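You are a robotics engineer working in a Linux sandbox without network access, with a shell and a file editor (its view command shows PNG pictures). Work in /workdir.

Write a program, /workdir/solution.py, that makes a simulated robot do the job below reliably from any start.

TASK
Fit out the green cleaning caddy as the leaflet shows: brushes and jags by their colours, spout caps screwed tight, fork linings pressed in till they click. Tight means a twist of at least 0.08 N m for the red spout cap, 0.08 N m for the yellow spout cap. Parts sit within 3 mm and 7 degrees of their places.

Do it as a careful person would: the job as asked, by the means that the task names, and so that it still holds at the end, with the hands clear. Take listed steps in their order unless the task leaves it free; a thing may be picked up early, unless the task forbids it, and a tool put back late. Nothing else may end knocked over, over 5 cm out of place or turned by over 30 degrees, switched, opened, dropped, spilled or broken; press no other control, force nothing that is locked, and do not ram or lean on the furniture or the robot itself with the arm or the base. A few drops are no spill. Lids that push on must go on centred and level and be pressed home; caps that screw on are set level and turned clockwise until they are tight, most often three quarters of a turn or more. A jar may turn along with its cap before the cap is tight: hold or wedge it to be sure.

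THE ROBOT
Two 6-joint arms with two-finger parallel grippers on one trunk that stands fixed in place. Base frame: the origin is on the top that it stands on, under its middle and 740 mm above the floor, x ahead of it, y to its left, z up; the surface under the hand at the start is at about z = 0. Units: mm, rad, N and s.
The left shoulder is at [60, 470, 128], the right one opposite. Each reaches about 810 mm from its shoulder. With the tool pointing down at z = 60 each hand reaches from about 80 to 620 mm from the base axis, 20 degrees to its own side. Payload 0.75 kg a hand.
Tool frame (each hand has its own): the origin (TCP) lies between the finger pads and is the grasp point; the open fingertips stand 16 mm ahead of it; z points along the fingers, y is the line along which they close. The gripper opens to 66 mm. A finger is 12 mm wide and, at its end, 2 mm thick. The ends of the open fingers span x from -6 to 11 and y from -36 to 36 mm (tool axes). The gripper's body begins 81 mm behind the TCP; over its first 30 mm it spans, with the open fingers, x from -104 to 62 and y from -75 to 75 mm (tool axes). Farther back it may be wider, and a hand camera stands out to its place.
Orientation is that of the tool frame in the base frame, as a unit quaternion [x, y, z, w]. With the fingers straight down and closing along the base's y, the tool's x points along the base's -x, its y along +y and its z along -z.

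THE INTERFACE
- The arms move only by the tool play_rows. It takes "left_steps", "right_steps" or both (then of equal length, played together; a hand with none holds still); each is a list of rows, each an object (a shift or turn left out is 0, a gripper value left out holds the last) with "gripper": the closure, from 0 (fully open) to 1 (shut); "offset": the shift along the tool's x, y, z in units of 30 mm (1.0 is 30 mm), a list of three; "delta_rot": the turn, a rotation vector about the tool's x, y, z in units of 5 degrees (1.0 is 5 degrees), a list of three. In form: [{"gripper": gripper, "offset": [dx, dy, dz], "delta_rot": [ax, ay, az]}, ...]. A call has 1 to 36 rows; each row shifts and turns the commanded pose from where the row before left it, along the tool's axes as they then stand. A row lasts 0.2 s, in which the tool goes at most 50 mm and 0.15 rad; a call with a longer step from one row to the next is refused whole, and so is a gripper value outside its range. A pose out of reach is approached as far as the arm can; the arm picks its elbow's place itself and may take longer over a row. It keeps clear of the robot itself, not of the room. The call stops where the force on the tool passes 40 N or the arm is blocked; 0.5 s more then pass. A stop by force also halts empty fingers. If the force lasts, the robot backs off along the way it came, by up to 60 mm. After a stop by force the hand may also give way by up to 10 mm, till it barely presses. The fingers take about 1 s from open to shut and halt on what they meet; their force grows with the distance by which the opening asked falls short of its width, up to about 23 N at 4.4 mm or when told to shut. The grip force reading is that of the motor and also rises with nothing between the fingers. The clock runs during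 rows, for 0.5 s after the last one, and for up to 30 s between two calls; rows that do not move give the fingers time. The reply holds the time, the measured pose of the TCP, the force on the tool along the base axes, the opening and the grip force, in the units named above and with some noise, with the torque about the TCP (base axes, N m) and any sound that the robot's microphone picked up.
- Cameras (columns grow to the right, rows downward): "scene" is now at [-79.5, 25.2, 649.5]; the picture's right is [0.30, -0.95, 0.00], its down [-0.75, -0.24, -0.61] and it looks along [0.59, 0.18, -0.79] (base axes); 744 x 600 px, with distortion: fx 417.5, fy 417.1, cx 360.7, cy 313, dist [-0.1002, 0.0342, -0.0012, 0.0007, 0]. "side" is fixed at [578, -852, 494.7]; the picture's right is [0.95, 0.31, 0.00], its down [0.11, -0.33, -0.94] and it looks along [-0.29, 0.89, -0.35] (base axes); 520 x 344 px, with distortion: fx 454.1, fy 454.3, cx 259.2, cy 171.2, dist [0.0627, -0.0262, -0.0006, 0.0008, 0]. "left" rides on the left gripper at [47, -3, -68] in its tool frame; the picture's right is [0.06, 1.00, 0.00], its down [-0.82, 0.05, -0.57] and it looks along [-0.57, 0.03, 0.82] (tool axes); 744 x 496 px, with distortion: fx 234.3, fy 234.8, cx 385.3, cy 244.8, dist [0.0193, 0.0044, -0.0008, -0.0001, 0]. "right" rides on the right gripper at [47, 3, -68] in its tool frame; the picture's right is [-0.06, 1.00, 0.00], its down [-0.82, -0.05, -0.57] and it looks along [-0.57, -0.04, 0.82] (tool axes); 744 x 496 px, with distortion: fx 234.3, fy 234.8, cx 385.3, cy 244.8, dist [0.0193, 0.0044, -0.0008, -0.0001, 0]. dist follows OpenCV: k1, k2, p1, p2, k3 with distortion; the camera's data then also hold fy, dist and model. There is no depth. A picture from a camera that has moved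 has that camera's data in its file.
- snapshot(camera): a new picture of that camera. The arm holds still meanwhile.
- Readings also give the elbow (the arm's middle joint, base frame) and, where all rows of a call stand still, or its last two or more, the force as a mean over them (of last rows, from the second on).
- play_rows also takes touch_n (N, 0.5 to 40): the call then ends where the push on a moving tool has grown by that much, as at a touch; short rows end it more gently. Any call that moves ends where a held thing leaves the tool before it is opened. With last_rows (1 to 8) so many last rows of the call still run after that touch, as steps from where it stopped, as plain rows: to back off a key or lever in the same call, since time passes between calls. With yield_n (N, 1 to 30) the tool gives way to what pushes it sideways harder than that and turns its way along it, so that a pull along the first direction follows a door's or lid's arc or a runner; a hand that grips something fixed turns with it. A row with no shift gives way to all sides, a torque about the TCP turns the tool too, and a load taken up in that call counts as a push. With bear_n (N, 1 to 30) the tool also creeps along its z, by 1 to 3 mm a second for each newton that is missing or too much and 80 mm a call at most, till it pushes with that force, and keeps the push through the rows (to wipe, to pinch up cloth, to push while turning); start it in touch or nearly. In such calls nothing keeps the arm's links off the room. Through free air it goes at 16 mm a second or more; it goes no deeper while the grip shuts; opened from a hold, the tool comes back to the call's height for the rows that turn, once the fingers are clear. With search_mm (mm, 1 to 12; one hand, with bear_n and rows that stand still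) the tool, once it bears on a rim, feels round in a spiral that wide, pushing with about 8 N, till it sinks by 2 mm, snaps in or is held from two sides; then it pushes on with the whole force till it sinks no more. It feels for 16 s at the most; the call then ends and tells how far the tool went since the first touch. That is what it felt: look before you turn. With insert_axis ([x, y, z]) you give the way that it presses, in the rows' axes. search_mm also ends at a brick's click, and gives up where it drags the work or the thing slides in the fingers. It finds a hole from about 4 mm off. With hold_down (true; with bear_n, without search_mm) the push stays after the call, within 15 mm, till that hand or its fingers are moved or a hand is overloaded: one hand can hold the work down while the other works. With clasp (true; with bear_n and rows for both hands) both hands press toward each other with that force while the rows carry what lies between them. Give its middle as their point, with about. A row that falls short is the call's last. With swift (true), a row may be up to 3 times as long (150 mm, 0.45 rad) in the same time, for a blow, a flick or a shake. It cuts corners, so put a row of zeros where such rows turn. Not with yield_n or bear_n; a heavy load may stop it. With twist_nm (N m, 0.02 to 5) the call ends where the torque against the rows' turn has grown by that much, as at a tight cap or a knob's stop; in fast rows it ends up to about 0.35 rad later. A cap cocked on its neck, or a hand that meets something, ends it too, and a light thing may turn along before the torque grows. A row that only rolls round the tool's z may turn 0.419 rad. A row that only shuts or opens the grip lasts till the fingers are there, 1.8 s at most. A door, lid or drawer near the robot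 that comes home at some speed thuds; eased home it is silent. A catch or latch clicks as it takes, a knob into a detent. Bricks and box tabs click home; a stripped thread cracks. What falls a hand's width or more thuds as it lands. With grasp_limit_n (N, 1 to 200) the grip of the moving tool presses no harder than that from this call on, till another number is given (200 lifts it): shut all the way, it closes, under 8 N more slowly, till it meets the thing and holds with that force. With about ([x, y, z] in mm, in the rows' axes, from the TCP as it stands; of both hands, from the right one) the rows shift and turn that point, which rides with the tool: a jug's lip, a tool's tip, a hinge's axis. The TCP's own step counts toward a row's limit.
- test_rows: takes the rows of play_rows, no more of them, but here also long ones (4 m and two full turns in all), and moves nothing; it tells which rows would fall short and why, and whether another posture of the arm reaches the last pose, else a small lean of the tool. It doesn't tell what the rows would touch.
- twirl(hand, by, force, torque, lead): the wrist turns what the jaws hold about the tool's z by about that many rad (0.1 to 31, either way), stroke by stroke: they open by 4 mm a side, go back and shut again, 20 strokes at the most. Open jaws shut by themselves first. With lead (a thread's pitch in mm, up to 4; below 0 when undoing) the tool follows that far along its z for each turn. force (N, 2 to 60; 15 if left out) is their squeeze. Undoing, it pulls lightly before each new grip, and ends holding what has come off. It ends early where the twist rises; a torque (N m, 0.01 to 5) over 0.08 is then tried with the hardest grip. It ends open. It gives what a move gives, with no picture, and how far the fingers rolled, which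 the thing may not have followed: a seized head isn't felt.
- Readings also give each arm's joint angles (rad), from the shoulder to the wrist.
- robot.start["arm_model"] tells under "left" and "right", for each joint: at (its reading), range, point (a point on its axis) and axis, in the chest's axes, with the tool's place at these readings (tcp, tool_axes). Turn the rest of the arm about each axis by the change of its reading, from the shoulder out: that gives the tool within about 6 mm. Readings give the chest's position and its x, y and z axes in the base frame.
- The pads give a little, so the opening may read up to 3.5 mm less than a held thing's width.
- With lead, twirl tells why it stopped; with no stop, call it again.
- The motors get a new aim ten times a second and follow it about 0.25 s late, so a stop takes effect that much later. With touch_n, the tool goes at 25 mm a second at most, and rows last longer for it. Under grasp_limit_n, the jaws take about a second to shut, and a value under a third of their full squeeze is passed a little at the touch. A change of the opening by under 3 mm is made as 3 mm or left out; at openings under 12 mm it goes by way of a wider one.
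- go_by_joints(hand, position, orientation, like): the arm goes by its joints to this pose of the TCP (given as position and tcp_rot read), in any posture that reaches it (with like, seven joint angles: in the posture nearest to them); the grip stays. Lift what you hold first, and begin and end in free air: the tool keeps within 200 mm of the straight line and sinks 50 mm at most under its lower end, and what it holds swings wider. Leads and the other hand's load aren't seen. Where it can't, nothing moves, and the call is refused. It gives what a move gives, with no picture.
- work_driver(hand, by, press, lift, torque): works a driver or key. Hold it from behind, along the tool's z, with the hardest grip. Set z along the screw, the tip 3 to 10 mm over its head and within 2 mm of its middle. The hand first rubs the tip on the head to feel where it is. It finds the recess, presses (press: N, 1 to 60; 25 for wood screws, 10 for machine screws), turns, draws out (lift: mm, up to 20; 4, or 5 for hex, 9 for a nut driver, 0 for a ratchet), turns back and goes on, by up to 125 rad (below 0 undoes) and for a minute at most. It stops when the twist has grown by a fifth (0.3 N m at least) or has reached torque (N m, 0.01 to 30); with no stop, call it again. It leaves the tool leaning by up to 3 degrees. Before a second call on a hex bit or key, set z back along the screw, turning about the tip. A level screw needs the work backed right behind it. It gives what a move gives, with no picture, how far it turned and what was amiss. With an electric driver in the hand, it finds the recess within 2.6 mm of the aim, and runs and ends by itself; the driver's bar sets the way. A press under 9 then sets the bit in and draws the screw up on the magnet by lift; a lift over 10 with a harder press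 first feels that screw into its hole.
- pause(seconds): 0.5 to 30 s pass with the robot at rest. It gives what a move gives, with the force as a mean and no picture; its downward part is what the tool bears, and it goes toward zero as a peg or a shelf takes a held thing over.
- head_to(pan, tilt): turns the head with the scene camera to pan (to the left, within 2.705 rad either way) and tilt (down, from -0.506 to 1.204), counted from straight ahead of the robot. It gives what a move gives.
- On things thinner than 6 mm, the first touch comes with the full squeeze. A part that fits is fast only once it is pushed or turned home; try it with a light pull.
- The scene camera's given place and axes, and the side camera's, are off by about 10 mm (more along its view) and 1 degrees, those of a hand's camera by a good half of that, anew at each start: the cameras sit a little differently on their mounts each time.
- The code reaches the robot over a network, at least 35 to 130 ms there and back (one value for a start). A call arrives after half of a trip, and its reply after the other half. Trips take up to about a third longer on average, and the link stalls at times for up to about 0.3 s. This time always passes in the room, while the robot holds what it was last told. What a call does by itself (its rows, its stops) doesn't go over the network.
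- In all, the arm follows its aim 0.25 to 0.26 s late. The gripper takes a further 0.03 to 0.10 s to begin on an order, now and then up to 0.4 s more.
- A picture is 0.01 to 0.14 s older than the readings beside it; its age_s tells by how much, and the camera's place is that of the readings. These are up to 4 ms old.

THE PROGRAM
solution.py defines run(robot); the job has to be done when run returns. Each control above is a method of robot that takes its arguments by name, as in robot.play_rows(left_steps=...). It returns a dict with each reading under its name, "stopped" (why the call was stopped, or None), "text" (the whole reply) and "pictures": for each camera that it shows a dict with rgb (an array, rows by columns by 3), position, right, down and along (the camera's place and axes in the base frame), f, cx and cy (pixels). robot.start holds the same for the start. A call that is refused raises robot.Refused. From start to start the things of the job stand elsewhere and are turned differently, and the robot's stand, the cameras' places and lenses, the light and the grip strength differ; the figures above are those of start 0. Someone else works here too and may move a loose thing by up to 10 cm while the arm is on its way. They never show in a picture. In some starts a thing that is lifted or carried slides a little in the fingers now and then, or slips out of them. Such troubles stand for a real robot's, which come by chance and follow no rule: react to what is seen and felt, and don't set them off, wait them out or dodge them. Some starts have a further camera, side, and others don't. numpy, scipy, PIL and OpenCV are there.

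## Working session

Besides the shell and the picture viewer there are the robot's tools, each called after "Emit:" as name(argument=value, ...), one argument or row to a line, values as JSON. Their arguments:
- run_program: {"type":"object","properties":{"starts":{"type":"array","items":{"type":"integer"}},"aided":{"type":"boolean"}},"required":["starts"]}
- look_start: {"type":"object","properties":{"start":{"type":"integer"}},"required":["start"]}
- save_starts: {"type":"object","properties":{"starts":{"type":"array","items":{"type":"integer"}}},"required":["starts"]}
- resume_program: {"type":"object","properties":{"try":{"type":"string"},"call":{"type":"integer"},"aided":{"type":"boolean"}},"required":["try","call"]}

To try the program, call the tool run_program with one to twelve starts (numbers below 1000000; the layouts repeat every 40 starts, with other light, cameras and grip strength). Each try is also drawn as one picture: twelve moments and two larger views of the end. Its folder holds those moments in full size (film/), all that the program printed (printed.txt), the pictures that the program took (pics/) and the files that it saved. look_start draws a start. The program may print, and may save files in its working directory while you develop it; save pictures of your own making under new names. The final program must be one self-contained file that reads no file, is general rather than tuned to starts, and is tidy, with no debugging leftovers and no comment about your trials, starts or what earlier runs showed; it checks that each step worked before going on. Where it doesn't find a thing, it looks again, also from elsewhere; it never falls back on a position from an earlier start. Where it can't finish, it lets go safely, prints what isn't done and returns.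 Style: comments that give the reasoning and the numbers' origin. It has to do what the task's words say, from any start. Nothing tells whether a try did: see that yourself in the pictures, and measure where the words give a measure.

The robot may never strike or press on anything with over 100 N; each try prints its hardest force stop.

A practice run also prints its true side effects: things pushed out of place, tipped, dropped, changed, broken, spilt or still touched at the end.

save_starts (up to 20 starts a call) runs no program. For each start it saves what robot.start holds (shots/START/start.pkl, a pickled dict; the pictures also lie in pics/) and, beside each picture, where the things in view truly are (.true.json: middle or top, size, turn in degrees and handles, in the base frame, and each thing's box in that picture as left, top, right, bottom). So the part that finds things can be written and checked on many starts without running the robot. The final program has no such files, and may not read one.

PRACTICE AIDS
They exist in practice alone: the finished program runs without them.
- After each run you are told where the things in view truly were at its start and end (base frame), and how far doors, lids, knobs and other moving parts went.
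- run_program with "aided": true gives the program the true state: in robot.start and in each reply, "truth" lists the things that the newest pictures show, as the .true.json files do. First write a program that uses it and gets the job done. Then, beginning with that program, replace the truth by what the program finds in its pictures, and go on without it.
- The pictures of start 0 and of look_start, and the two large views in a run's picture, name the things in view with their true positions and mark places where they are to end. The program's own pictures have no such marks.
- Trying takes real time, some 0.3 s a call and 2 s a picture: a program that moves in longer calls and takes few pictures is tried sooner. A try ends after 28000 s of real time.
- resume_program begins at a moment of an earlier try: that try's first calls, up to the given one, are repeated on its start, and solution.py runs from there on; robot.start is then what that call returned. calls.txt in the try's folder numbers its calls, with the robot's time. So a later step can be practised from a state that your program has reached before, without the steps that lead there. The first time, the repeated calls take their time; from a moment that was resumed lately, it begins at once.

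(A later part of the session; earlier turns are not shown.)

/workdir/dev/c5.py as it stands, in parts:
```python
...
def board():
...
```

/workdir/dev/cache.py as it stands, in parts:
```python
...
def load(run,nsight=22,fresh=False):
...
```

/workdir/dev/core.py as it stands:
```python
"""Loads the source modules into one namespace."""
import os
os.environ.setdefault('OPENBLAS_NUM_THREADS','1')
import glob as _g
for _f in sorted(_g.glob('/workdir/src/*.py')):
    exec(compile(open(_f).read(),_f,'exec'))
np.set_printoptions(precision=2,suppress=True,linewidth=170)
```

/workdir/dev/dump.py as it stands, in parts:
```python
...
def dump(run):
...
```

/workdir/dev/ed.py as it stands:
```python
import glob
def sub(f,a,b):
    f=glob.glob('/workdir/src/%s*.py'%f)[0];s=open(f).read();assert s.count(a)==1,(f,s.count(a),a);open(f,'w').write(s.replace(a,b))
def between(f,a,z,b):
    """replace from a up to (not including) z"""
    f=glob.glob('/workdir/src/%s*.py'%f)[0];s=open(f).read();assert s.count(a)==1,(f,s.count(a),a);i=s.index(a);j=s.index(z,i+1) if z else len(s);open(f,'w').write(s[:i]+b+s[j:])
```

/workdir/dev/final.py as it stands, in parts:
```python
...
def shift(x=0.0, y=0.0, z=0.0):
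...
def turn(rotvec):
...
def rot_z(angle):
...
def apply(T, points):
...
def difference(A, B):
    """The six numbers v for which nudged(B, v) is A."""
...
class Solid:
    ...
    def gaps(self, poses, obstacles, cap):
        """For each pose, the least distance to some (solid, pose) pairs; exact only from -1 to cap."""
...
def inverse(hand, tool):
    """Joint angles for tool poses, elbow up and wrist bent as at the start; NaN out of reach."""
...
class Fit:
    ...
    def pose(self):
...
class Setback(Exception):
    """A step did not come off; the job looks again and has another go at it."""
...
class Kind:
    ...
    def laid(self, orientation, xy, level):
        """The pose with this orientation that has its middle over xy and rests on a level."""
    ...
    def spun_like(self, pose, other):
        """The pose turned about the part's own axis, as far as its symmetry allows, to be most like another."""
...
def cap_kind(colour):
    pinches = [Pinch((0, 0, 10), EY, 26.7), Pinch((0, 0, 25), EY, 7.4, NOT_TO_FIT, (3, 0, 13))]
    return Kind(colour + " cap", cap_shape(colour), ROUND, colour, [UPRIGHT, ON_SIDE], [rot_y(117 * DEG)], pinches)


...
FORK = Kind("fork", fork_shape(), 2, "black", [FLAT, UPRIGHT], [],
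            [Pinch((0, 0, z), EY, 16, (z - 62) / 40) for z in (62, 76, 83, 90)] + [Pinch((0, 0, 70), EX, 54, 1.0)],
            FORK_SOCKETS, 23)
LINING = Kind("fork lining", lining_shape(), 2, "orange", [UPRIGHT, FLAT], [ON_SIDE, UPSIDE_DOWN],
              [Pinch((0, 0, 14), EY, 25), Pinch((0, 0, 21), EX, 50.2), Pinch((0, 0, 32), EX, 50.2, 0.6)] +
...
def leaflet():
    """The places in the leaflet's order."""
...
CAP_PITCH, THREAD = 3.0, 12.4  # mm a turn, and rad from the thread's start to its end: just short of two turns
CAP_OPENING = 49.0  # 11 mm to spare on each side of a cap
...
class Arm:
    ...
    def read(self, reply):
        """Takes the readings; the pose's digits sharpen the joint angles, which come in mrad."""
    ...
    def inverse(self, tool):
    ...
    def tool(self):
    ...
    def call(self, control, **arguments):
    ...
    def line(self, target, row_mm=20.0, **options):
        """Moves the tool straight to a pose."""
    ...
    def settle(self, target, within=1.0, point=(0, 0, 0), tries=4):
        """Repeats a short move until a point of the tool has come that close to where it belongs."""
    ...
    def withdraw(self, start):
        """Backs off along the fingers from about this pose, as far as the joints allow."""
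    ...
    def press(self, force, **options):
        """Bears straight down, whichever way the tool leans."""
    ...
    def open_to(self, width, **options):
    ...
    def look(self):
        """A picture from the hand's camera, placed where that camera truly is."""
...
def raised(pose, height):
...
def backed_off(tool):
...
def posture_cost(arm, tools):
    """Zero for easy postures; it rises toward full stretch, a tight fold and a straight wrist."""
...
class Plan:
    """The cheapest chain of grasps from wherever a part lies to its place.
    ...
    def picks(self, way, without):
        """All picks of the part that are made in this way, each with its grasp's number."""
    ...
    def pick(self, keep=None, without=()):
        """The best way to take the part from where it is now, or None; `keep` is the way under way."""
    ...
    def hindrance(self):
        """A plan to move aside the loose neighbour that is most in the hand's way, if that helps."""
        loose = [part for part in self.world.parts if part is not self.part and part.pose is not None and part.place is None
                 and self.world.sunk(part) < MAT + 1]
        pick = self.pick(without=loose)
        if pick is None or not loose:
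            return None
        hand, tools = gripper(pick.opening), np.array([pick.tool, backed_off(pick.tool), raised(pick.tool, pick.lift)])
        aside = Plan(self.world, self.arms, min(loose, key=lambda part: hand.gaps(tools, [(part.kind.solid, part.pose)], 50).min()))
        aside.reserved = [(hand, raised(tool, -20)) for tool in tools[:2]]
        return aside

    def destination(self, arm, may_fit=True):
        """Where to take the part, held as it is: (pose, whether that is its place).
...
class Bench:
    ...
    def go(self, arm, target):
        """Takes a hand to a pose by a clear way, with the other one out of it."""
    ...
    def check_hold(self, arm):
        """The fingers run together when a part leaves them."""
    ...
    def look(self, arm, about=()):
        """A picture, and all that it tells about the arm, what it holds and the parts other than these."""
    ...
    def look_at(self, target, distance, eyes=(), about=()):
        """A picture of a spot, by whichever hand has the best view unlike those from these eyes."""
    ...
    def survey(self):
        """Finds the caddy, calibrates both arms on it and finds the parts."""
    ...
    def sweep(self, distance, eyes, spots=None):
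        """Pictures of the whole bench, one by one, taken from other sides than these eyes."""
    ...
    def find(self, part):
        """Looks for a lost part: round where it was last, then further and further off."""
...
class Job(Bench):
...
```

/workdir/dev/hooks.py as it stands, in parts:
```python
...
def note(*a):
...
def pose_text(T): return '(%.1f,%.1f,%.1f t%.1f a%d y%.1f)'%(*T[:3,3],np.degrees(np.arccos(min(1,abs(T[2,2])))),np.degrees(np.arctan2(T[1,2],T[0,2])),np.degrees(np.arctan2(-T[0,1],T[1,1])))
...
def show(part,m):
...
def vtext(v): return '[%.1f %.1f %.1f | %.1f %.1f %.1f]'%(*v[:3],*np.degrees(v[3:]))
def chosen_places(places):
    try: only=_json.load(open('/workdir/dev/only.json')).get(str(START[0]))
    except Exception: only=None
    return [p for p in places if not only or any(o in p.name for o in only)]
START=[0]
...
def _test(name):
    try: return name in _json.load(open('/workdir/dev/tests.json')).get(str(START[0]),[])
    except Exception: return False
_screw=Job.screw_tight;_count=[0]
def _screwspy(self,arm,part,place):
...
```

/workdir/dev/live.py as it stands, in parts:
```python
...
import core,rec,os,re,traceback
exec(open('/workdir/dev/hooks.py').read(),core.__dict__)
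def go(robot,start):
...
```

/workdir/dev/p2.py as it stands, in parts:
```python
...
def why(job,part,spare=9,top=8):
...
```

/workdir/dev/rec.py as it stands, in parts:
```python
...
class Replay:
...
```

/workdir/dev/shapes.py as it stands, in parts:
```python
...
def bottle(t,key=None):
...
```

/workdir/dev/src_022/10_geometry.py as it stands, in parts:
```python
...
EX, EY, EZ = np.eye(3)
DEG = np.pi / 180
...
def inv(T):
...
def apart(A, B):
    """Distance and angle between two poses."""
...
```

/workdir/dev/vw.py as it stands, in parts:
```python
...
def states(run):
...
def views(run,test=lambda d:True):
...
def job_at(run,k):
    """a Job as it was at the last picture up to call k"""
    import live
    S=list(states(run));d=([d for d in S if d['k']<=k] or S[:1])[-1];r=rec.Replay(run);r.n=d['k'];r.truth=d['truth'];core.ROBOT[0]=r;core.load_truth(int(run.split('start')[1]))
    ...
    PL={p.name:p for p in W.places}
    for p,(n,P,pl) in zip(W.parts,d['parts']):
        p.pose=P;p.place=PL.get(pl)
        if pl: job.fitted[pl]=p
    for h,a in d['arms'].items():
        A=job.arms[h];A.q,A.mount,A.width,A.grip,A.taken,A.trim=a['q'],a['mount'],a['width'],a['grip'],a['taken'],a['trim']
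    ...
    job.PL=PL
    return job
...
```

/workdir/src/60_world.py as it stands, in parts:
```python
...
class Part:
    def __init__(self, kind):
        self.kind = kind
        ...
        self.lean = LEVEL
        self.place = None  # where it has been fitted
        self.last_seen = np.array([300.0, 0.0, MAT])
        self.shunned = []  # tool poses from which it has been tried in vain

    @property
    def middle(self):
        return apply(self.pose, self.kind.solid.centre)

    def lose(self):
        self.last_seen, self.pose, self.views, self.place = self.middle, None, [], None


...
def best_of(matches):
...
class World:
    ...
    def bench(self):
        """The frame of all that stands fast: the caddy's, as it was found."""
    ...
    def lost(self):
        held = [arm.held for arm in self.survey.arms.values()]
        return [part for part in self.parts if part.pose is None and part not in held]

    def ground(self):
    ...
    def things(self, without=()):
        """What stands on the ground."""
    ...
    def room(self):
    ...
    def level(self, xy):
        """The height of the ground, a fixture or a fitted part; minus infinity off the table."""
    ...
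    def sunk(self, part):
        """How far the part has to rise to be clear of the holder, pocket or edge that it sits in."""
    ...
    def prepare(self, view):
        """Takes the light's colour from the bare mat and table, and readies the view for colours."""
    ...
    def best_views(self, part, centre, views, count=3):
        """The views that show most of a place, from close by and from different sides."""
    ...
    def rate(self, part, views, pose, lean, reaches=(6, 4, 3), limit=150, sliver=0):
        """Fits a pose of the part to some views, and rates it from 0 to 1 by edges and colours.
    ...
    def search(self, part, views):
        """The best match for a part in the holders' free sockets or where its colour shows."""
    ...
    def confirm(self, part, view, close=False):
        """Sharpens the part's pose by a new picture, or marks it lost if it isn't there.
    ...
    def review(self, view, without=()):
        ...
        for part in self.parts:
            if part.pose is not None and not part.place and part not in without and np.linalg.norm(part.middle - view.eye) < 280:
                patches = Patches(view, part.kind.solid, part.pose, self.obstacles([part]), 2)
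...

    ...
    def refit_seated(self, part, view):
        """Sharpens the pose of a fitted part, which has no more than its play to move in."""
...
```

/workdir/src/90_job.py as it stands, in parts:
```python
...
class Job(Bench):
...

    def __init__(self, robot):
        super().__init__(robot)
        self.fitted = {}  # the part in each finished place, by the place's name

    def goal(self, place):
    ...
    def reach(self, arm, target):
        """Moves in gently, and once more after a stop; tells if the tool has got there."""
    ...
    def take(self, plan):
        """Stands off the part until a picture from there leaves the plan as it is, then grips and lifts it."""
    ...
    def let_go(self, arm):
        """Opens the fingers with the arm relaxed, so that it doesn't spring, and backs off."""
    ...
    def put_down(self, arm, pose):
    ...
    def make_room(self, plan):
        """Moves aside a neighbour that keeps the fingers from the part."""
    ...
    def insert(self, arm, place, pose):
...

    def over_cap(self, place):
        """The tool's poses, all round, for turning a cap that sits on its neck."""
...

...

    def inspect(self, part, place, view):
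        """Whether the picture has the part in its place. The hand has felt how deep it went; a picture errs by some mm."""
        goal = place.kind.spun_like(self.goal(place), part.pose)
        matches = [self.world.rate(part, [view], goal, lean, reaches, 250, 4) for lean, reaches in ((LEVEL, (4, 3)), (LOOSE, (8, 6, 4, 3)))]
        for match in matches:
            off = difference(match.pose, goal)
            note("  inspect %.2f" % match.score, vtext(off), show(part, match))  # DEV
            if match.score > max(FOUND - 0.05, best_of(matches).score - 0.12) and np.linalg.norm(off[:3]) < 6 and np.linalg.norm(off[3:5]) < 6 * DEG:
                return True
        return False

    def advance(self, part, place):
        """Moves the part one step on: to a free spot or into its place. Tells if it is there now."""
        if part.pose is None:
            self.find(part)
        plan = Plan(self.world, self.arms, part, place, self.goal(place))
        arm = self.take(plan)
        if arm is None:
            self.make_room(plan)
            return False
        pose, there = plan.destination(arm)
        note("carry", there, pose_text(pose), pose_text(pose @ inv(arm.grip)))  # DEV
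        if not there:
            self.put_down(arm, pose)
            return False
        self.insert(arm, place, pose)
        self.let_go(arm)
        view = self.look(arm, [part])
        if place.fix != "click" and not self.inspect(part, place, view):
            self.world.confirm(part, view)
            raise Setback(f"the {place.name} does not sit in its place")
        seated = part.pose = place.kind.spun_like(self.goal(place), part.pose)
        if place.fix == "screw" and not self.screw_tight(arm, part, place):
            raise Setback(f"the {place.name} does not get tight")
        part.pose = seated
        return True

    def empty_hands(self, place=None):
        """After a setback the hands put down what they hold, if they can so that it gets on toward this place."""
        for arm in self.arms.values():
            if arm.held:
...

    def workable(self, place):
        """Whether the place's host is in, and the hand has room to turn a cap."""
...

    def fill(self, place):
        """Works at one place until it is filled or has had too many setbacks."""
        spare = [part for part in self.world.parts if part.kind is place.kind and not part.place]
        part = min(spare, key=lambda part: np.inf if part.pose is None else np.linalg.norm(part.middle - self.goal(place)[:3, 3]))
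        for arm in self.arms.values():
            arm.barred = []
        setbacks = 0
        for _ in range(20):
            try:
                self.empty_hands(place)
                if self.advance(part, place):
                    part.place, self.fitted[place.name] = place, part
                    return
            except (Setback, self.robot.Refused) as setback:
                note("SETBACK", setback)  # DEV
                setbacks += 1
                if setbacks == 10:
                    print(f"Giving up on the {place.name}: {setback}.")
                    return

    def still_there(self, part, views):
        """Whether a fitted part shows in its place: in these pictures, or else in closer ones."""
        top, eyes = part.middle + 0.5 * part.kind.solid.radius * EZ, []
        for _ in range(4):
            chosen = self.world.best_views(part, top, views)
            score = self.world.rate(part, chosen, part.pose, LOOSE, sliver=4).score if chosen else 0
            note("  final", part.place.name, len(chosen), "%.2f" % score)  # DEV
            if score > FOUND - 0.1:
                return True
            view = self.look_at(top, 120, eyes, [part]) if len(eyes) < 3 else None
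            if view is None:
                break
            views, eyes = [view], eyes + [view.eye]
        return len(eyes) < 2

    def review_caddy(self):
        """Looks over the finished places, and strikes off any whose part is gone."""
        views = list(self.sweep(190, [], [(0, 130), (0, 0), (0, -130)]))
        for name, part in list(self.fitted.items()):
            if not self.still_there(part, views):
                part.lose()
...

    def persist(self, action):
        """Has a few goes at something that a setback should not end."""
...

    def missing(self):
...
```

View /workdir/pics/a.png

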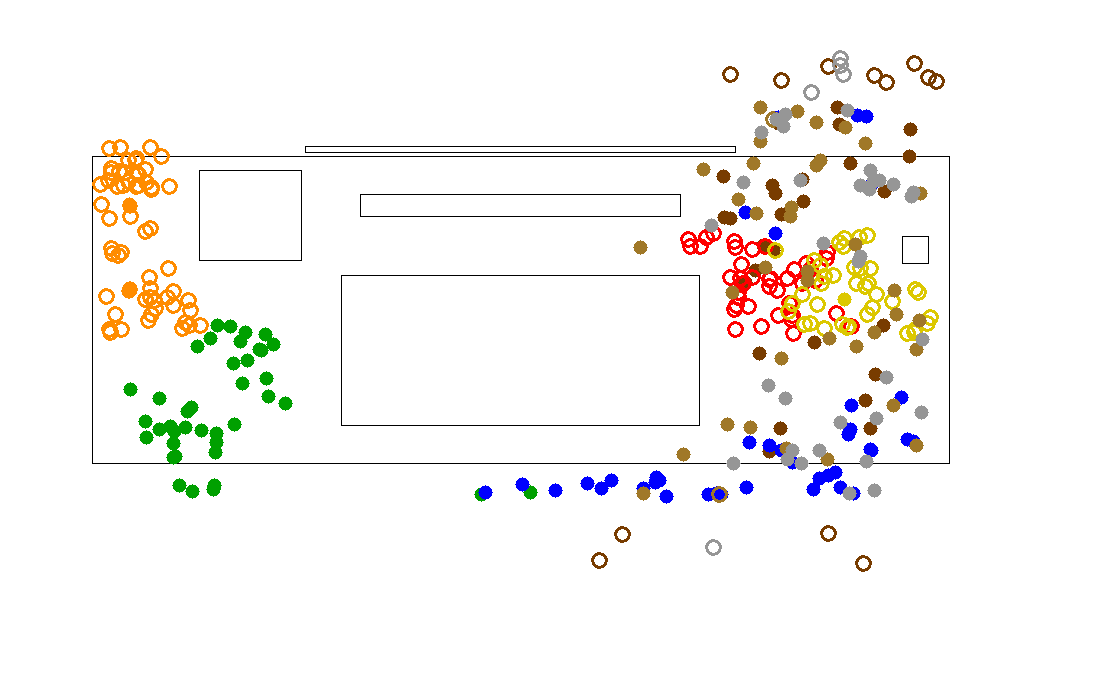

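```bash
cd /workdir/dev; python3 - <<'E'
from ed import *
sub('47','''    pinches = [Pinch((0, 0, 10), EY, 26.7), Pinch((0, 0, 25), EY, 7.4, NOT_TO_FIT, (3, 0, 13))]
''','''    pinches = [Pinch((0, 0, 10), EY, 26.7), Pinch((0, 0, 28), EY, 6.7, NOT_TO_FIT, (3, 0, 13)),
               Pinch((10.5, 0, 8.7), EZ, 17.4, NOT_TO_FIT, (3, 0, 14))]
''')
E
cat > p6.py <<'E'
"""p6.py mode n kinds... : share of random poses with no pick"""
from core import *
import sys,types,rec,time,c5,cv2,pickle
mode,N=sys.argv[1],int(sys.argv[2]);rng=np.random.default_rng(int(os.environ.get('SEED',0)))
A={h:Arm(rec.Replay('016_start40'),h) for h in HANDS}
def setup(name,y0):
    W=World(types.SimpleNamespace(caddy=shift(310,y0,0),arms=A),list(leaflet()));W.surveyed=True;done={}
    for pl,p in zip(W.places,W.parts):
        goal=(done[pl.host].pose if pl.host else W.caddy)@pl.pose
        if pl.kind.name==name: break
        p.pose,p.place=goal,pl;done[pl.name]=p
    used=[]
    for q in W.parts:
        if q is not p and q.pose is None and q.kind.sockets:
            f=next(f for f in q.kind.sockets[::-1] if f not in used);used.append(f);q.pose=W.bench@shift(*f)
    return W,p,pl,goal
if __name__=='__main__':
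  out=[]
  for name in sys.argv[3:]:
    res=[];t0=time.time()
    while len(res)<N:
        if mode=='start':
            a=list(c5.R[name].values())[rng.integers(len(c5.R[name]))];xy=np.array(a[:2])+rng.uniform(-30,30,2);y0=a[4]
        else: xy=rng.uniform((-200,-420),(190,420));y0=rng.choice([140,190,190,240,290])
        W,p,pl,goal=setup(name,y0);k=p.kind
        rests=[r for r in k.rests if mode!='start' or ((abs(r[2,2])<.7)==(a[3]>45) and r[2,2]>-.7 and (k is not LINING or abs(r[2,0])<.5))]
        O=rot_z(rng.uniform(0,7))@rests[rng.integers(len(rests))];P=k.laid(O,xy+(310,y0),0)
        lv=W.level(apply(P,k.solid.corners)[:,:2])
        if lv.min()<-1 or np.ptp(lv)>.5 or lv.max()>(MAT+1 if mode=='start' else DECK+1): continue
        P=raised(P,lv.max());gap=k.solid.gaps(raised(P,1)[None],W.things()[lv.max()>MAT+1 and 1 or 0:]+W.room(),30)[0]
        if gap<(7 if mode=='start' else 1): continue
        p.pose=P;plan=Plan(W,A,p,pl,goal);pk=plan.pick()
        ok=pk is not None or plan.hindrance() is not None
        res.append((name,xy,y0,P,gap,ok,pk and pk.cost))
    bad=[r for r in res if not r[5]];out+=res
    print(name,'no pick %d/%d'%(len(bad),N),'%.1fs each'%((time.time()-t0)/N),[(*map(int,r[1]),int(r[2]),'z%.1f'%r[3][2,2],'g%d'%r[4]) for r in bad][:9],flush=True)
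  pickle.dump(out,open('p6_%s_%d.pkl'%(mode,os.getpid()),'wb'))
E
(timeout 570 python3 p6.py start 120 'red cap' 'brass guide' 'patch tin' 'tip block' > p6a.txt 2>&1 &  timeout 570 python3 p6.py start 100 'yellow cap' 'solvent bottle' 'oil bottle' 'fork lining' > p6b.txt 2>&1; wait); cat p6a.txt p6b.txt
```

```text
red cap no pick 0/120 3.7s each []
yellow cap no pick 0/100 3.8s each []
```

```bash
cd /workdir/dev; python3 - <<'E'
s=open('p6.py').read()
s=s.replace('''p.pose=P;plan=Plan(W,A,p,pl,goal);pk=plan.pick()
        ok=pk is not None or plan.hindrance() is not None
        res.append((name,xy,y0,P,gap,ok,pk and pk.cost))''','''p.pose=P;plan=Plan(W,A,p);way=next((i for i,way in enumerate(WAYS) for _ in plan.picks(way,())),None)
        res.append((name,xy,y0,P,gap,way is not None,way))''')
s=s.replace("'%.1fs each'","np.bincount([r[6] for r in res if r[5]]),'%.1fs each'")
open('p6.py','w').write(s)
E
(timeout 570 python3 p6.py start 300 'brass guide' 'patch tin' 'tip block' 'red cap' > p6a.txt 2>&1 &  timeout 570 python3 p6.py start 300 'solvent bottle' 'oil bottle' 'fork lining' 'yellow cap' > p6b.txt 2>&1; wait); cat p6a.txt p6b.txt
```

```text
brass guide no pick 3/300 [293   3   0   0   0   1] 0.0s each [(257, -218, 290, 'z1.0', 'g25'), (251, -215, 290, 'z1.0', 'g20'), (251, -214, 290, 'z1.0', 'g20')]
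patch tin no pick 0/300 [300] 0.0s each []
tip block no pick 2/300 [288   0   0  10] 0.0s each [(45, 259, 140, 'z1.0', 'g13'), (46, 280, 190, 'z1.0', 'g14')]
red cap no pick 0/300 [300] 0.0s each []
solvent bottle no pick 3/300 [280   0   0  15   0   2] 0.0s each [(291, -185, 290, 'z0.0', 'g20'), (286, -190, 290, 'z0.0', 'g11'), (288, -185, 290, 'z0.0', 'g12')]
oil bottle no pick 1/300 [287   1   0   9   0   2] 0.0s each [(283, -269, 240, 'z0.0', 'g30')]
fork lining no pick 0/300 [300] 0.0s each []
yellow cap no pick 0/300 [299   1] 0.0s each []
```

```bash
cd /workdir/dev; rm -f p6_*.pkl; (timeout 570 python3 p6.py drop 300 'brass guide' 'patch tin' 'tip block' 'red cap' 'blue brush' 'fork' > p6a.txt 2>&1 &  timeout 570 python3 p6.py drop 300 'solvent bottle' 'oil bottle' 'fork lining' 'yellow cap' 'red jag' 'rod handle' > p6b.txt 2>&1; wait); cat p6a.txt p6b.txt | cut -c1-100; cat > p7.py <<'E'
import glob,pickle,cv2,numpy as np,c5
R=[r for f in glob.glob('p6_drop*.pkl') for r in pickle.load(open(f,'rb'))];ims=[]
for name in dict.fromkeys(r[0] for r in R):
    im=c5.board()
    for r in R:
        if r[0]==name: cv2.circle(im,c5.px(*r[1]),5 if r[5] else 10,(200,200,200) if r[5] else (0,0,255),-1)
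    im=im[130:580,80:970].copy();cv2.putText(im,name,(10,440),0,1.3,(255,0,0),2);ims.append(cv2.resize(im,None,fx=.55,fy=.55,interpolation=cv2.INTER_AREA))
while len(ims)%3: ims.append(ims[0]*0)
cv2.imwrite('/workdir/pics/a.png',np.vstack([np.hstack(ims[i:i+3]) for i in range(0,len(ims),3)]))
E
python3 p7.py
```

```text
brass guide no pick 24/300 [251   6   0   1   5   6   2   2   1   2] 0.1s each [(117, 346, 190, 'z-0
patch tin no pick 6/300 [284   0   1   4   1   2   0   1   0   1] 0.0s each [(135, 353, 240, 'z0.0',
tip block no pick 5/300 [277   1   0  15   0   2] 0.0s each [(60, 302, 290, 'z0.0', 'g3'), (135, 361
red cap no pick 3/300 [275   2   0  10   1   2   4   0   1   2] 0.1s each [(148, 355, 190, 'z1.0', '
blue brush no pick 35/300 [240   7   1   8   3   1   0   4   0   1] 0.1s each [(63, 311, 190, 'z0.0'
fork no pick 66/300 [224   0   0   7   0   2   0   1] 0.0s each [(-23, -340, 190, 'z0.0', 'g20'), (-
solvent bottle no pick 4/300 [282   0   0   6   1   4   1   2] 0.0s each [(136, 375, 240, 'z0.0', 'g
oil bottle no pick 6/300 [277   5   0   5   1   4   2] 0.0s each [(99, -44, 290, 'z0.0', 'g6'), (0, 
fork lining no pick 2/300 [289   0   0   3   0   2   2   2] 0.0s each [(-145, 207, 190, 'z1.0', 'g5'
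yellow cap no pick 5/300 [275   2   0  10   0   2   3   0   1   2] 0.1s each [(140, 349, 290, 'z0.0'
red jag no pick 36/300 [233   6   1   9   3   3   1   5   3] 0.1s each [(110, -104, 190, 'z0.0', 'g1
rod handle no pick 13/300 [273   5   1   2   0   2   0   2   1   1] 0.0s each [(-186, 324, 290, 'z0.
```

View /workdir/pics/a.png

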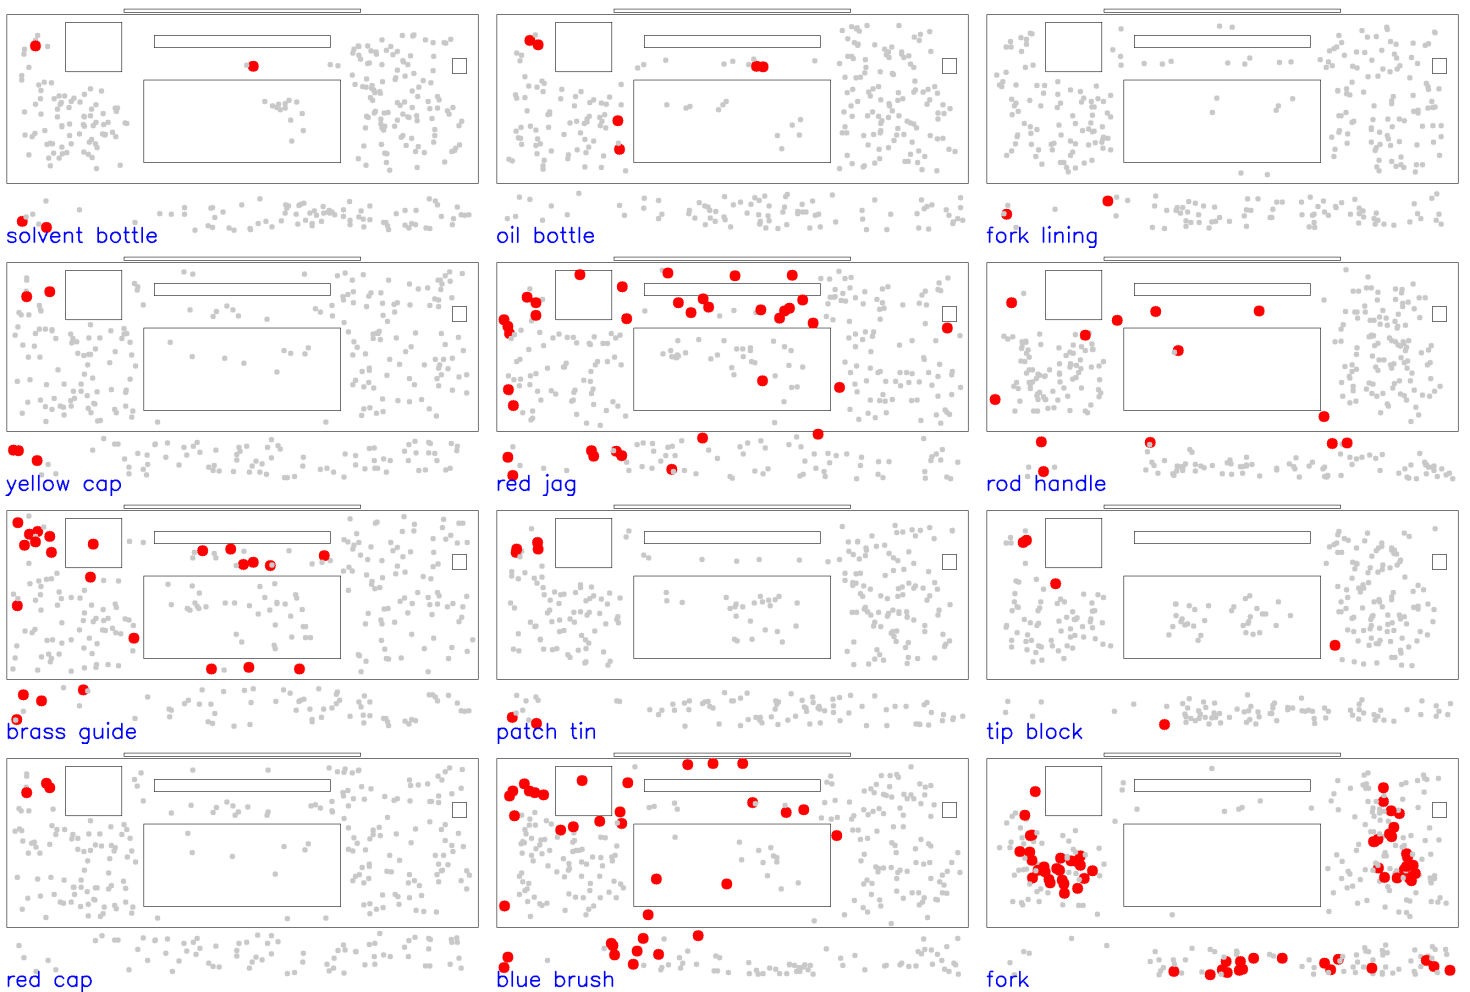

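```bash
cd /workdir/dev; cat > p8.py <<'E'
import sys,glob,pickle,types
name=sys.argv[1];n0,n1=int(sys.argv[2]),int(sys.argv[3]);sys.argv=['','drop','1']
from p6 import *
import p2
R=[r for f in glob.glob('p6_drop*.pkl') for r in pickle.load(open(f,'rb')) if r[0]==name and not r[5]]
for r in R[n0:n1]:
    W,p,pl,goal=setup(name,r[2]);p.pose=r[3];print('==',r[1].round(),r[2],p.pose[:3,2].round(2),'gap %.0f'%r[4])
    p2.why(types.SimpleNamespace(world=W,arms=A),p,top=2)
print([(g.pinch.axis,g.tool[:3,2].round(2)) for g in FORK.grasps if g.pinch.axis[0]])
E
python3 p8.py fork 0 3
```

```text
== [ -24. -340.] 190 [ 0.54 -0.84  0.  ] gap 20
left 0 posture ok 0 sunk 0.0
right 0 posture ok 0 sunk 0.0
== [-175.   -8.] 190 [0.03 1.   0.  ] gap 30
left 0 posture ok 0 sunk -0.0
right 0 posture ok 0 sunk -0.0
== [-32. 312.] 190 [-0.75 -0.67  0.  ] gap 30
left 0 posture ok 0 sunk 0.0
right 0 posture ok 0 sunk 0.0
[]
```

```bash
cd /workdir/dev; cat > s3.py <<'E'
import sys,glob
from vw import *
import core
core.note=lambda *a:None
for run in sys.argv[1:]:
    L=open(f'/workdir/runs/{run}/log.txt').read();k=int(re.findall(r'(\d+) +[\d.]+ +\d+ +final tip block',L)[-1])
    S=[d['k'] for d in states(run) if d['k']<=k][-3:];job=job_at(run,k);W=job.world
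    V=[]
    for v in views(run,lambda d:d['k'] in S): v.arm=job.arms[v.hand];V.append(W.prepare(v))
    o=[]
    for part in W.parts:
        if not part.place: continue
        top=part.middle+.5*part.kind.solid.radius*EZ;ch=W.best_views(part,top,V)
        if not ch: continue
        m=W.rate(part,ch,part.pose,core.LOOSE,sliver=4);c=shift(*part.kind.solid.centre);d=difference(m.pose@c,part.pose@c)
        if m.score>.48 and (np.linalg.norm(d[:3])>4.5 or np.linalg.norm(d[3:5])>4*DEG): o.append('%s %.2f %.1f %.1f'%(part.place.name,m.score,np.linalg.norm(d[:3]),np.degrees(np.linalg.norm(d[3:5]))))
    print(run,o,flush=True)
E
R=$(cd ../runs; ls -d 023_* 022_start{5,6,1}* 021_*| grep -v "021_start54"); echo $R | xargs -n 15 -P 2 python3 s3.py 2>&1 | cut -c1-200
```

```text
022_start62 ['patch tin 0.76 0.7 4.1', 'red cap 0.82 5.3 0.5', 'yellow cap 0.73 4.7 9.8']
021_start48 ['patch tin 0.91 4.6 0.4']
022_start63 ['oil bottle 0.64 2.7 5.2', 'red cap 0.91 6.6 0.4']
021_start50 ['red cap 0.80 4.5 0.4']
021_start51 ['red cap 0.92 7.8 0.4']
022_start64 ['red cap 0.81 5.9 1.7', 'yellow cap 0.92 5.0 0.3', 'left fork 0.99 5.1 1.2']
023_start105 ['patch tin 0.89 1.4 4.1', 'yellow jag 0.77 2.0 5.0', 'red cap 0.76 5.7 0.9']
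021_start52 ['patch tin 0.90 4.6 1.9', 'red cap 0.89 8.4 1.4']
023_start106 []
021_start68 ['patch tin 0.89 6.0 0.7', 'red brush 0.65 1.5 5.7', 'left lining 0.94 4.6 1.5']
023_start107 ['patch tin 0.82 1.2 7.2', 'red cap 0.83 4.7 1.6', 'yellow cap 0.91 5.2 1.9']
021_start69 ['red cap 0.84 6.0 1.4']
021_start74 ['patch tin 0.81 3.3 5.6', 'right lining 0.94 6.8 0.2']
023_start110 ['patch tin 0.83 1.0 6.6', 'solvent bottle 0.79 4.7 3.7', 'yellow cap 0.87 4.6 3.4']
023_start111 ['red cap 0.93 6.7 0.7', 'yellow cap 0.74 4.7 2.1']
021_start79 ['red cap 0.63 2.3 4.9']
023_start112 ['patch tin 0.82 1.0 6.7', 'blue brush 0.81 0.5 8.3', 'red cap 0.91 6.6 0.2', 'yellow cap 0.87 4.7 1.7']
021_start89 ['yellow cap 0.74 5.0 1.2']
023_start113 ['patch tin 0.88 5.4 1.5', 'yellow jag 0.80 2.9 4.4']
022_start100 ['patch tin 0.89 5.6 1.7', 'oil bottle 0.78 3.4 7.1']
023_start115 ['red cap 0.75 1.2 4.7']
022_start56 ['patch tin 0.85 2.1 4.3', 'yellow cap 0.92 4.9 1.0']
022_start57 ['blue brush 0.82 0.8 4.5', 'oil bottle 0.63 2.2 5.6']
023_start116 ['patch tin 0.87 5.5 2.1', 'red cap 0.80 1.7 4.0']
022_start58 ['patch tin 0.85 2.1 8.3', 'red cap 0.69 2.9 4.7', 'yellow cap 0.87 2.8 4.6']
023_start117 ['patch tin 0.78 7.2 1.4']
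022_start59 ['solvent bottle 0.66 3.6 5.3', 'oil bottle 0.59 3.0 5.4', 'yellow cap 0.88 4.6 1.4']
023_start54 ['patch tin 0.89 5.0 2.3', 'red cap 0.83 5.1 1.2']
022_start61 ['red cap 0.73 5.2 1.5']
023_start95 ['yellow cap 0.90 5.6 1.9']
```

```bash
cd /workdir/dev; python3 - <<'E'
from ed import *
sub('60','''        self.place = None  # where it has been fitted
''','''        self.place = None  # where it has been fitted
        self.turned = None  # of a cap that the thread has caught: how far it has been turned (rad)
''')
sub('60','''        self.last_seen, self.pose, self.views, self.place = self.middle, None, [], None
''','''        if self.pose is not None:
            self.last_seen, self.pose, self.views, self.place = self.middle, None, [], None
''')
sub('60','''        held = [arm.held for arm in self.survey.arms.values()]
        return [part for part in self.parts if part.pose is None and part not in held]
''','''        """The parts that have to be looked for; a cap on its thread goes wherever its bottle does."""
        held = [arm.held for arm in self.survey.arms.values()]
        return [part for part in self.parts if part.pose is None and part not in held and part.turned is None]
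''')
sub('60','if part.pose is not None and not part.place and part not in without and np.linalg.norm','if part.loose and part not in without and np.linalg.norm')
sub('60','''    def lose(self):''','''    @property
    def loose(self):
        return self.pose is not None and self.place is None and self.turned is None

    def lose(self):''')
sub('70','''        loose = [part for part in self.world.parts if part is not self.part and part.pose is not None and part.place is None
                 and self.world.sunk(part) < MAT + 1]
''','''        loose = [part for part in self.world.parts if part.loose and part is not self.part and self.world.sunk(part) < MAT + 1]
''')
sub('47','''for z in (62, 76, 83, 90)] + [Pinch((0, 0, 70), EX, 54, 1.0)],
''','''for z in (62, 76, 83, 90)] +
            [Pinch((34, 0, 118), EX, 16, 3.0), Pinch((0, 0, 70), EX, 58, NOT_TO_FIT)],
''')
sub('90','''    def __init__(self, robot):
        super().__init__(robot)
        self.fitted = {}  # the part in each finished place, by the place's name
''','''    @property
    def fitted(self):
        """The part in each finished place, by the place's name."""
        return {part.place.name: part for part in self.world.parts if part.place}
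''')
between('90','    def over_cap(self, place):','    def empty_hands(self','''    def inspect(self, part, place, view):
        """Whether the picture has the part in its place. The hand has felt how deep it went; a picture errs by some mm."""
        goal = place.kind.spun_like(self.goal(place), part.pose)
        matches = [self.world.rate(part, [view], goal, lean, reaches, 250, 4) for lean, reaches in ((LEVEL, (4, 3)), (LOOSE, (8, 6, 4, 3)))]
        for match in matches:
            off = difference(match.pose, goal)
            note("  inspect %.2f" % match.score, vtext(off), show(part, match))  # DEV
            if match.score > max(FOUND - 0.05, best_of(matches).score - 0.12) and np.linalg.norm(off[:3]) < 6 and np.linalg.norm(off[3:5]) < 6 * DEG:
                part.pose = goal
                return True
        return False

    # ---- screwing a cap tight

    def over_cap(self, place):
        """The tool's poses, all round, for turning a cap that sits on its neck."""
        return np.array([shift(*self.goal(place)[:3, 3] + 20 * EZ) @ rot_z(k * np.pi / 12) @ DOWN for k in range(24)])

    def turning_pose(self, arm, place):
        """The one of those that leaves the wrist the most room to roll."""
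        tools = self.over_cap(place)
        return tools[np.abs(arm.inverse(tools)[:, 5]).argmin()]

    def twirl(self, arm, part, place, **how):
        """One go at a cap, freshly centred, since the hand drifts as it twirls: how far it rolled, and why it ended."""
        target = raised(self.turning_pose(arm, place), -np.clip(part.turned / 5, 0, 2))
        arm.line(target, 8)
        arm.settle(target, 0.8)
        reply = arm.call("twirl", hand=arm.hand, **how)
        arm.adrift = True
        part.turned += reply["fingers rolled"]
        note("  twirl %.2f" % reply["fingers rolled"], reply["strokes"], vtext(difference(arm.tool, target)), reply["left_ft_torque"], arm.width, arm.sounds)  # DEV
        return reply["fingers rolled"], reply["stopped"] or ""

    def leave_cap(self, arm):
        arm.open_to(CAP_OPENING)
        arm.withdraw(arm.tool)

    def check_cap(self, arm, part, place, walked=False):
        """Makes sure from above that the cap is on its bottle. Pads that slip on a cap walk off it and
        can lever the bottle up in its pocket, where it sticks askew: then it is set straight again."""
        target, goal = self.turning_pose(arm, place), self.goal(place)
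        part.pose, part.lean, part.views = goal, LOOSE, []
        view = self.look(arm, [part])
        if not walked and self.inspect(part, place, view):
            self.world.refit_seated(self.fitted[place.host], view)
            return
        aside = part.middle - apply(goal, part.kind.solid.centre) if self.world.confirm(part, view) else np.inf
        if np.linalg.norm(aside) > 20:
            if self.still_there(self.fitted[place.host], [view]):
                part.turned = None
            raise Setback(f"the {place.name} is not on its bottle")
        note("  straighten", aside)  # DEV
        part.pose, askew = goal, shift(*aside[:2]) @ target
        arm.line(backed_off(askew))
        if self.reach(arm, askew):
            arm.open_to(0)
            arm.line(target, 3, learn=0)
            arm.press(8)
        self.leave_cap(arm)

    def screw_tight(self, arm, part, place):
        """Turns a cap that sits on its neck, from straight above; the square pocket holds the bottle.

        The cap is tight when it meets the full twist at the end of its thread or, a little short of
        that, in two goes running. One that jams early, or never gets tight, is undone: until then,
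        lifting it would lift the bottle.
        """
        arm.open_to(CAP_OPENING)
        self.go(arm, backed_off(self.turning_pose(arm, place)))
        self.check_cap(arm, part, place)
        stops = 0
        for _ in range(9):
            roll, end = self.twirl(arm, part, place, by=5.0, force=15, torque=CAP_TWIST, lead=CAP_PITCH)
            slipped_at = re.search(r"about ([\\d.]+) N m", end)
            firm = float(slipped_at.group(1)) > 1.25 * TIGHT if slipped_at else "twist" in end
            stops = 1 + stops * (roll < 1.2) if firm else 0
            if end:
                walked = apart(arm.tool, self.turning_pose(arm, place))[0] > 7
                self.leave_cap(arm)
                self.check_cap(arm, part, place, walked)
            if part.turned > (np.inf, THREAD, 0.65 * THREAD)[stops]:
                return
            if stops == 2:
                break
        for _ in np.arange(min(part.turned, THREAD + 1.5) + 2, 0, -5):
            self.twirl(arm, part, place, by=-5.0, force=25, torque=1.0)
        self.leave_cap(arm)
        part.turned = None
        raise Setback(f"the {place.name} does not get tight")

    # ---- the order of the work

    def advance(self, part, place):
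        """Takes the part one step on: to a free spot, into its place or, a cap, tight. Tells if it is done."""
        if part.turned is not None:
            self.screw_tight(self.arms["left"], part, place)
            return True
        if part.pose is None:
            self.find(part)
        plan = Plan(self.world, self.arms, part, place, self.goal(place))
        arm = self.take(plan)
        if arm is None:
            self.make_room(plan)
            return False
        pose, there = plan.destination(arm)
        note("carry", there, pose_text(pose), pose_text(pose @ inv(arm.grip)))  # DEV
        if not there:
            self.put_down(arm, pose)
            return False
        self.insert(arm, place, pose)
        part.turned = 0.0 if place.fix == "screw" else None
        self.let_go(arm)
        view = self.look(arm, [part])
        if place.fix == "click":
            part.pose = place.kind.spun_like(self.goal(place), part.pose)
        elif not self.inspect(part, place, view):
            self.world.confirm(part, view)
            raise Setback(f"the {place.name} does not sit in its place")
        return place.fix != "screw"

''')
between('90','    def fill(self, place):','    def persist(self','''    def fill(self, place):
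        """Works at one place until it is filled, has had too many setbacks or has lost its host."""
        spare = [part for part in self.world.parts if part.kind is place.kind and not part.place]
        part = min(spare, key=lambda part: np.inf if part.pose is None else np.linalg.norm(part.middle - self.goal(place)[:3, 3]))
        for arm in self.arms.values():
            arm.barred = []
        setbacks, shaken = 0, False
        for _ in range(25):
            try:
                self.empty_hands(place)
                if shaken and place.host and not self.still_there(self.fitted[place.host], []):
                    self.strike_off(self.fitted[place.host])
                    return
                shaken = False
                if self.advance(part, place):
                    part.place = place
                    return
            except (Setback, self.robot.Refused) as setback:
                note("SETBACK", setback)  # DEV
                setbacks, shaken = setbacks + 1, True
                if setbacks == 10:
                    break
        self.shelved.append(place.name)

    def still_there(self, part, views):
        """Whether a fitted part shows in its place: in these pictures, or else in closer ones."""
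        top, eyes = part.middle + 0.5 * part.kind.solid.radius * EZ, []
        for _ in range(4):
            chosen = self.world.best_views(part, top, views)
            match = self.world.rate(part, chosen, part.pose, LOOSE, sliver=4) if chosen else NO_MATCH
            note("  final", part.place.name, len(chosen), "%.2f" % match.score, show(part, match))  # DEV
            if match.score > FOUND - 0.1 and np.less(apart(part.kind.spun_like(match.pose, part.pose), part.pose), (15, 12 * DEG)).all():
                return True
            view = self.look_at(top, 120, eyes, [part]) if len(eyes) < 3 else None
            if view is None:
                break
            views, eyes = [view], eyes + [view.eye]
        return len(eyes) < 2

    def strike_off(self, part):
        """Takes a part off the finished ones, along with all that it bears."""
        for other in self.world.parts:
            if other.place.host == part.place.name if other.place else other.turned is not None:
                other.lose()
        part.lose()

    def review_caddy(self):
        """Looks over the finished places, and strikes off any whose part is gone."""
        views = list(self.sweep(190, [], [(0, 130), (0, 0), (0, -130)]))
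        for part in self.fitted.values():
            if part.place and not self.still_there(part, views):
                self.strike_off(part)

''')
E
grep -n "def apart" -A6 ../src/10_geometry.py; sed -n '/def persist/,$p' ../src/90_job.py
```

```text
99:def apart(A, B):
100-    """Distance and angle between two poses."""
101-    v = difference(A, B)
102-    return np.linalg.norm(v[:3]), np.linalg.norm(v[3:])
103-
104-
105-def angle_between(a, b):
    def persist(self, action):
        """Has a few goes at something that a setback should not end."""
        for _ in range(4):
            with contextlib.suppress(Setback, self.robot.Refused):
                return action()

    def missing(self):
        return [place for place in chosen_places(self.world.places) if place.name not in self.fitted]

    def run(self):
        try:
            self.survey()
        except Setback as setback:
            print(f"Nothing is done: {setback}.")
            return
        for _ in range(2):
            for place in self.missing():
                if self.workable(place):
                    note("=====", place.name)  # DEV
                    self.fill(place)
            self.persist(self.empty_hands)
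            self.persist(self.review_caddy)
            if not self.missing():
                break
        for arm in self.arms.values():
            self.persist(functools.partial(self.rest, arm))
        print("Not done: " + ", ".join(place.name for place in self.missing()) if self.missing() else "The caddy is fitted out.")


def run(robot):
    Job(robot).run()
```

```bash
cd /workdir/dev; python3 - <<'E'
from ed import *
sub('90','''"""Works at one place until it is filled, has had too many setbacks or has lost its host."""''','''"""Works at one place until it is filled or its host has come out. False if it has had too many setbacks."""''')
sub('90','''                    self.strike_off(self.fitted[place.host])
                    return
''','''                    self.strike_off(self.fitted[place.host])
                    return True
''')
sub('90','''                    part.place = place
                    return
''','''                    part.place = place
                    return True
''')
sub('90','''                if setbacks == 10:
                    break
        self.shelved.append(place.name)
''','''                if setbacks == 10:
                    print(f"Giving up on the {place.name}: {setback}.")
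                    break
        return False
''')
sub('90','''            if other.place.host == part.place.name if other.place else other.turned is not None:
''','''            if (other.place and other.place.host == part.place.name) or (not other.place and other.turned is not None):
''')
sub('90','''    def run(self):
''','''    def work_through(self):
        """Fills the missing places in the leaflet's order, going back a few times where a host comes out."""
        given_up = []
        for _ in range(len(self.missing()) + 8):
            places = [place for place in self.missing() if place.name not in given_up and self.workable(place)]
            note("=====", places and places[0].name)  # DEV
            if places and not self.fill(places[0]):
                given_up.append(places[0].name)

    def run(self):
''')
sub('90','''            for place in self.missing():
                if self.workable(place):
                    note("=====", place.name)  # DEV
                    self.fill(place)
''','''            self.work_through()
''')
sub('90','''            note("=====", places and places[0].name)  # DEV
''','''            places and note("=====", places[0].name)  # DEV
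''')
s=open('vw.py').read().replace("        if pl: job.fitted[pl]=p\n","");open('vw.py','w').write(s)
s=open('hooks.py').read();s=s[:s.index('_screw=Job.screw_tight')]+'''_screw=Job.screw_tight;_count=collections.Counter()
def _once(name,n=1):
    _count[name]+=_test(name);return _test(name) and _count[name]==n
def _screwspy(self,arm,part,place):
    global THREAD
    keep=THREAD
    if _once('undo'): THREAD=30.
    try: return _screw(self,arm,part,place)
    finally: THREAD=keep
Job.screw_tight=_screwspy
_inspect=Job.inspect
def _inspectspy(self,part,place,view):
    ok=_inspect(self,part,place,view)
    if place.fix=='screw':
        if _once('blind1') or _once('blind2',2): return False
        if _once('lift',2) or _once('lift0'):
            arm=self.arms['left'];note('TEST lifts the bottle');arm.open_to(CAP_OPENING);T=self.turning_pose(arm,place)
            self.go(arm,backed_off(T));arm.line(T,6);arm.open_to(0);arm.line(raised(T,75),8)
            arm.line(shift(30,-130,75)@T,15);arm.line(shift(30,-130,-4)@T,8);arm.open_to(CAP_OPENING);arm.withdraw(arm.tool)
            if _test('topple'): arm.open_to(0);arm.line(shift(30,-170,50)@T,15);arm.line(shift(30,-170,-5)@T,10);arm.line(shift(-30,-125,-5)@T,10) if 0 else arm.line(shift(30,-125,-5)@T,6);arm.line(raised(arm.tool,60));arm.open_to(CAP_OPENING)
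            raise Setback('test')
    return ok
Job.inspect=_inspectspy
_insert=Job.insert
def _insertspy(self,arm,place,pose):
    if _once('drop '+place.kind.name):
        note('TEST drops');T=self.world.bench@shift(-20,290,70)@turn(np.array([.0,.5,0]))@rot_z(START[0])
        P=min((T@t for t in place.kind.turns),key=lambda P:posture_cost(arm,(P@inv(arm.grip))[None])[0])
        self.go(arm,P@inv(arm.grip));arm.open_to(50);arm.open_to(0);self.check_hold(arm)
    return _insert(self,arm,place,pose)
Job.insert=_insertspy
'''
open('hooks.py','w').write(s)
import json
json.dump({"40":["bottle","cap"],"41":["bottle","cap"],"42":["bottle","cap"],"44":["bottle","cap"],"113":["bottle","cap"],"45":["bottle","cap"],"48":["fork"],"49":["fork"],"50":["fork"],"51":["left fork"]},open('only.json','w'))
json.dump({"40":["blind1","blind2"],"41":["lift"],"42":["lift0","topple"],"44":["undo"],"45":["lift","topple"],"48":["drop fork"],"49":["drop fork"],"50":["drop fork"],"51":["drop fork"]},open('tests.json','w'))
E
python3 p6.py drop 200 fork; python3 build.py
```

```text
fork no pick 10/200 [183   3   0   2   2] 0.0s each [(-38, 277, 140, 'z0.0', 'g20'), (7, 286, 290, 'z0.0', 'g30'), (21, 335, 290, 'z0.0', 'g30'), (-193, 53, 140, 'z0.0', 'g30'), (-180, -196, 240, 'z0.0', 'g30'), (-175, 49, 140, 'z0.0', 'g30'), (-8, 270, 290, 'z0.0', 'g19'), (3, -252, 190, 'z0.0', 'g1'), (-173, -362, 290, 'z0.0', 'g23')]
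2525 lines; used once: ['numpy']
[]
```

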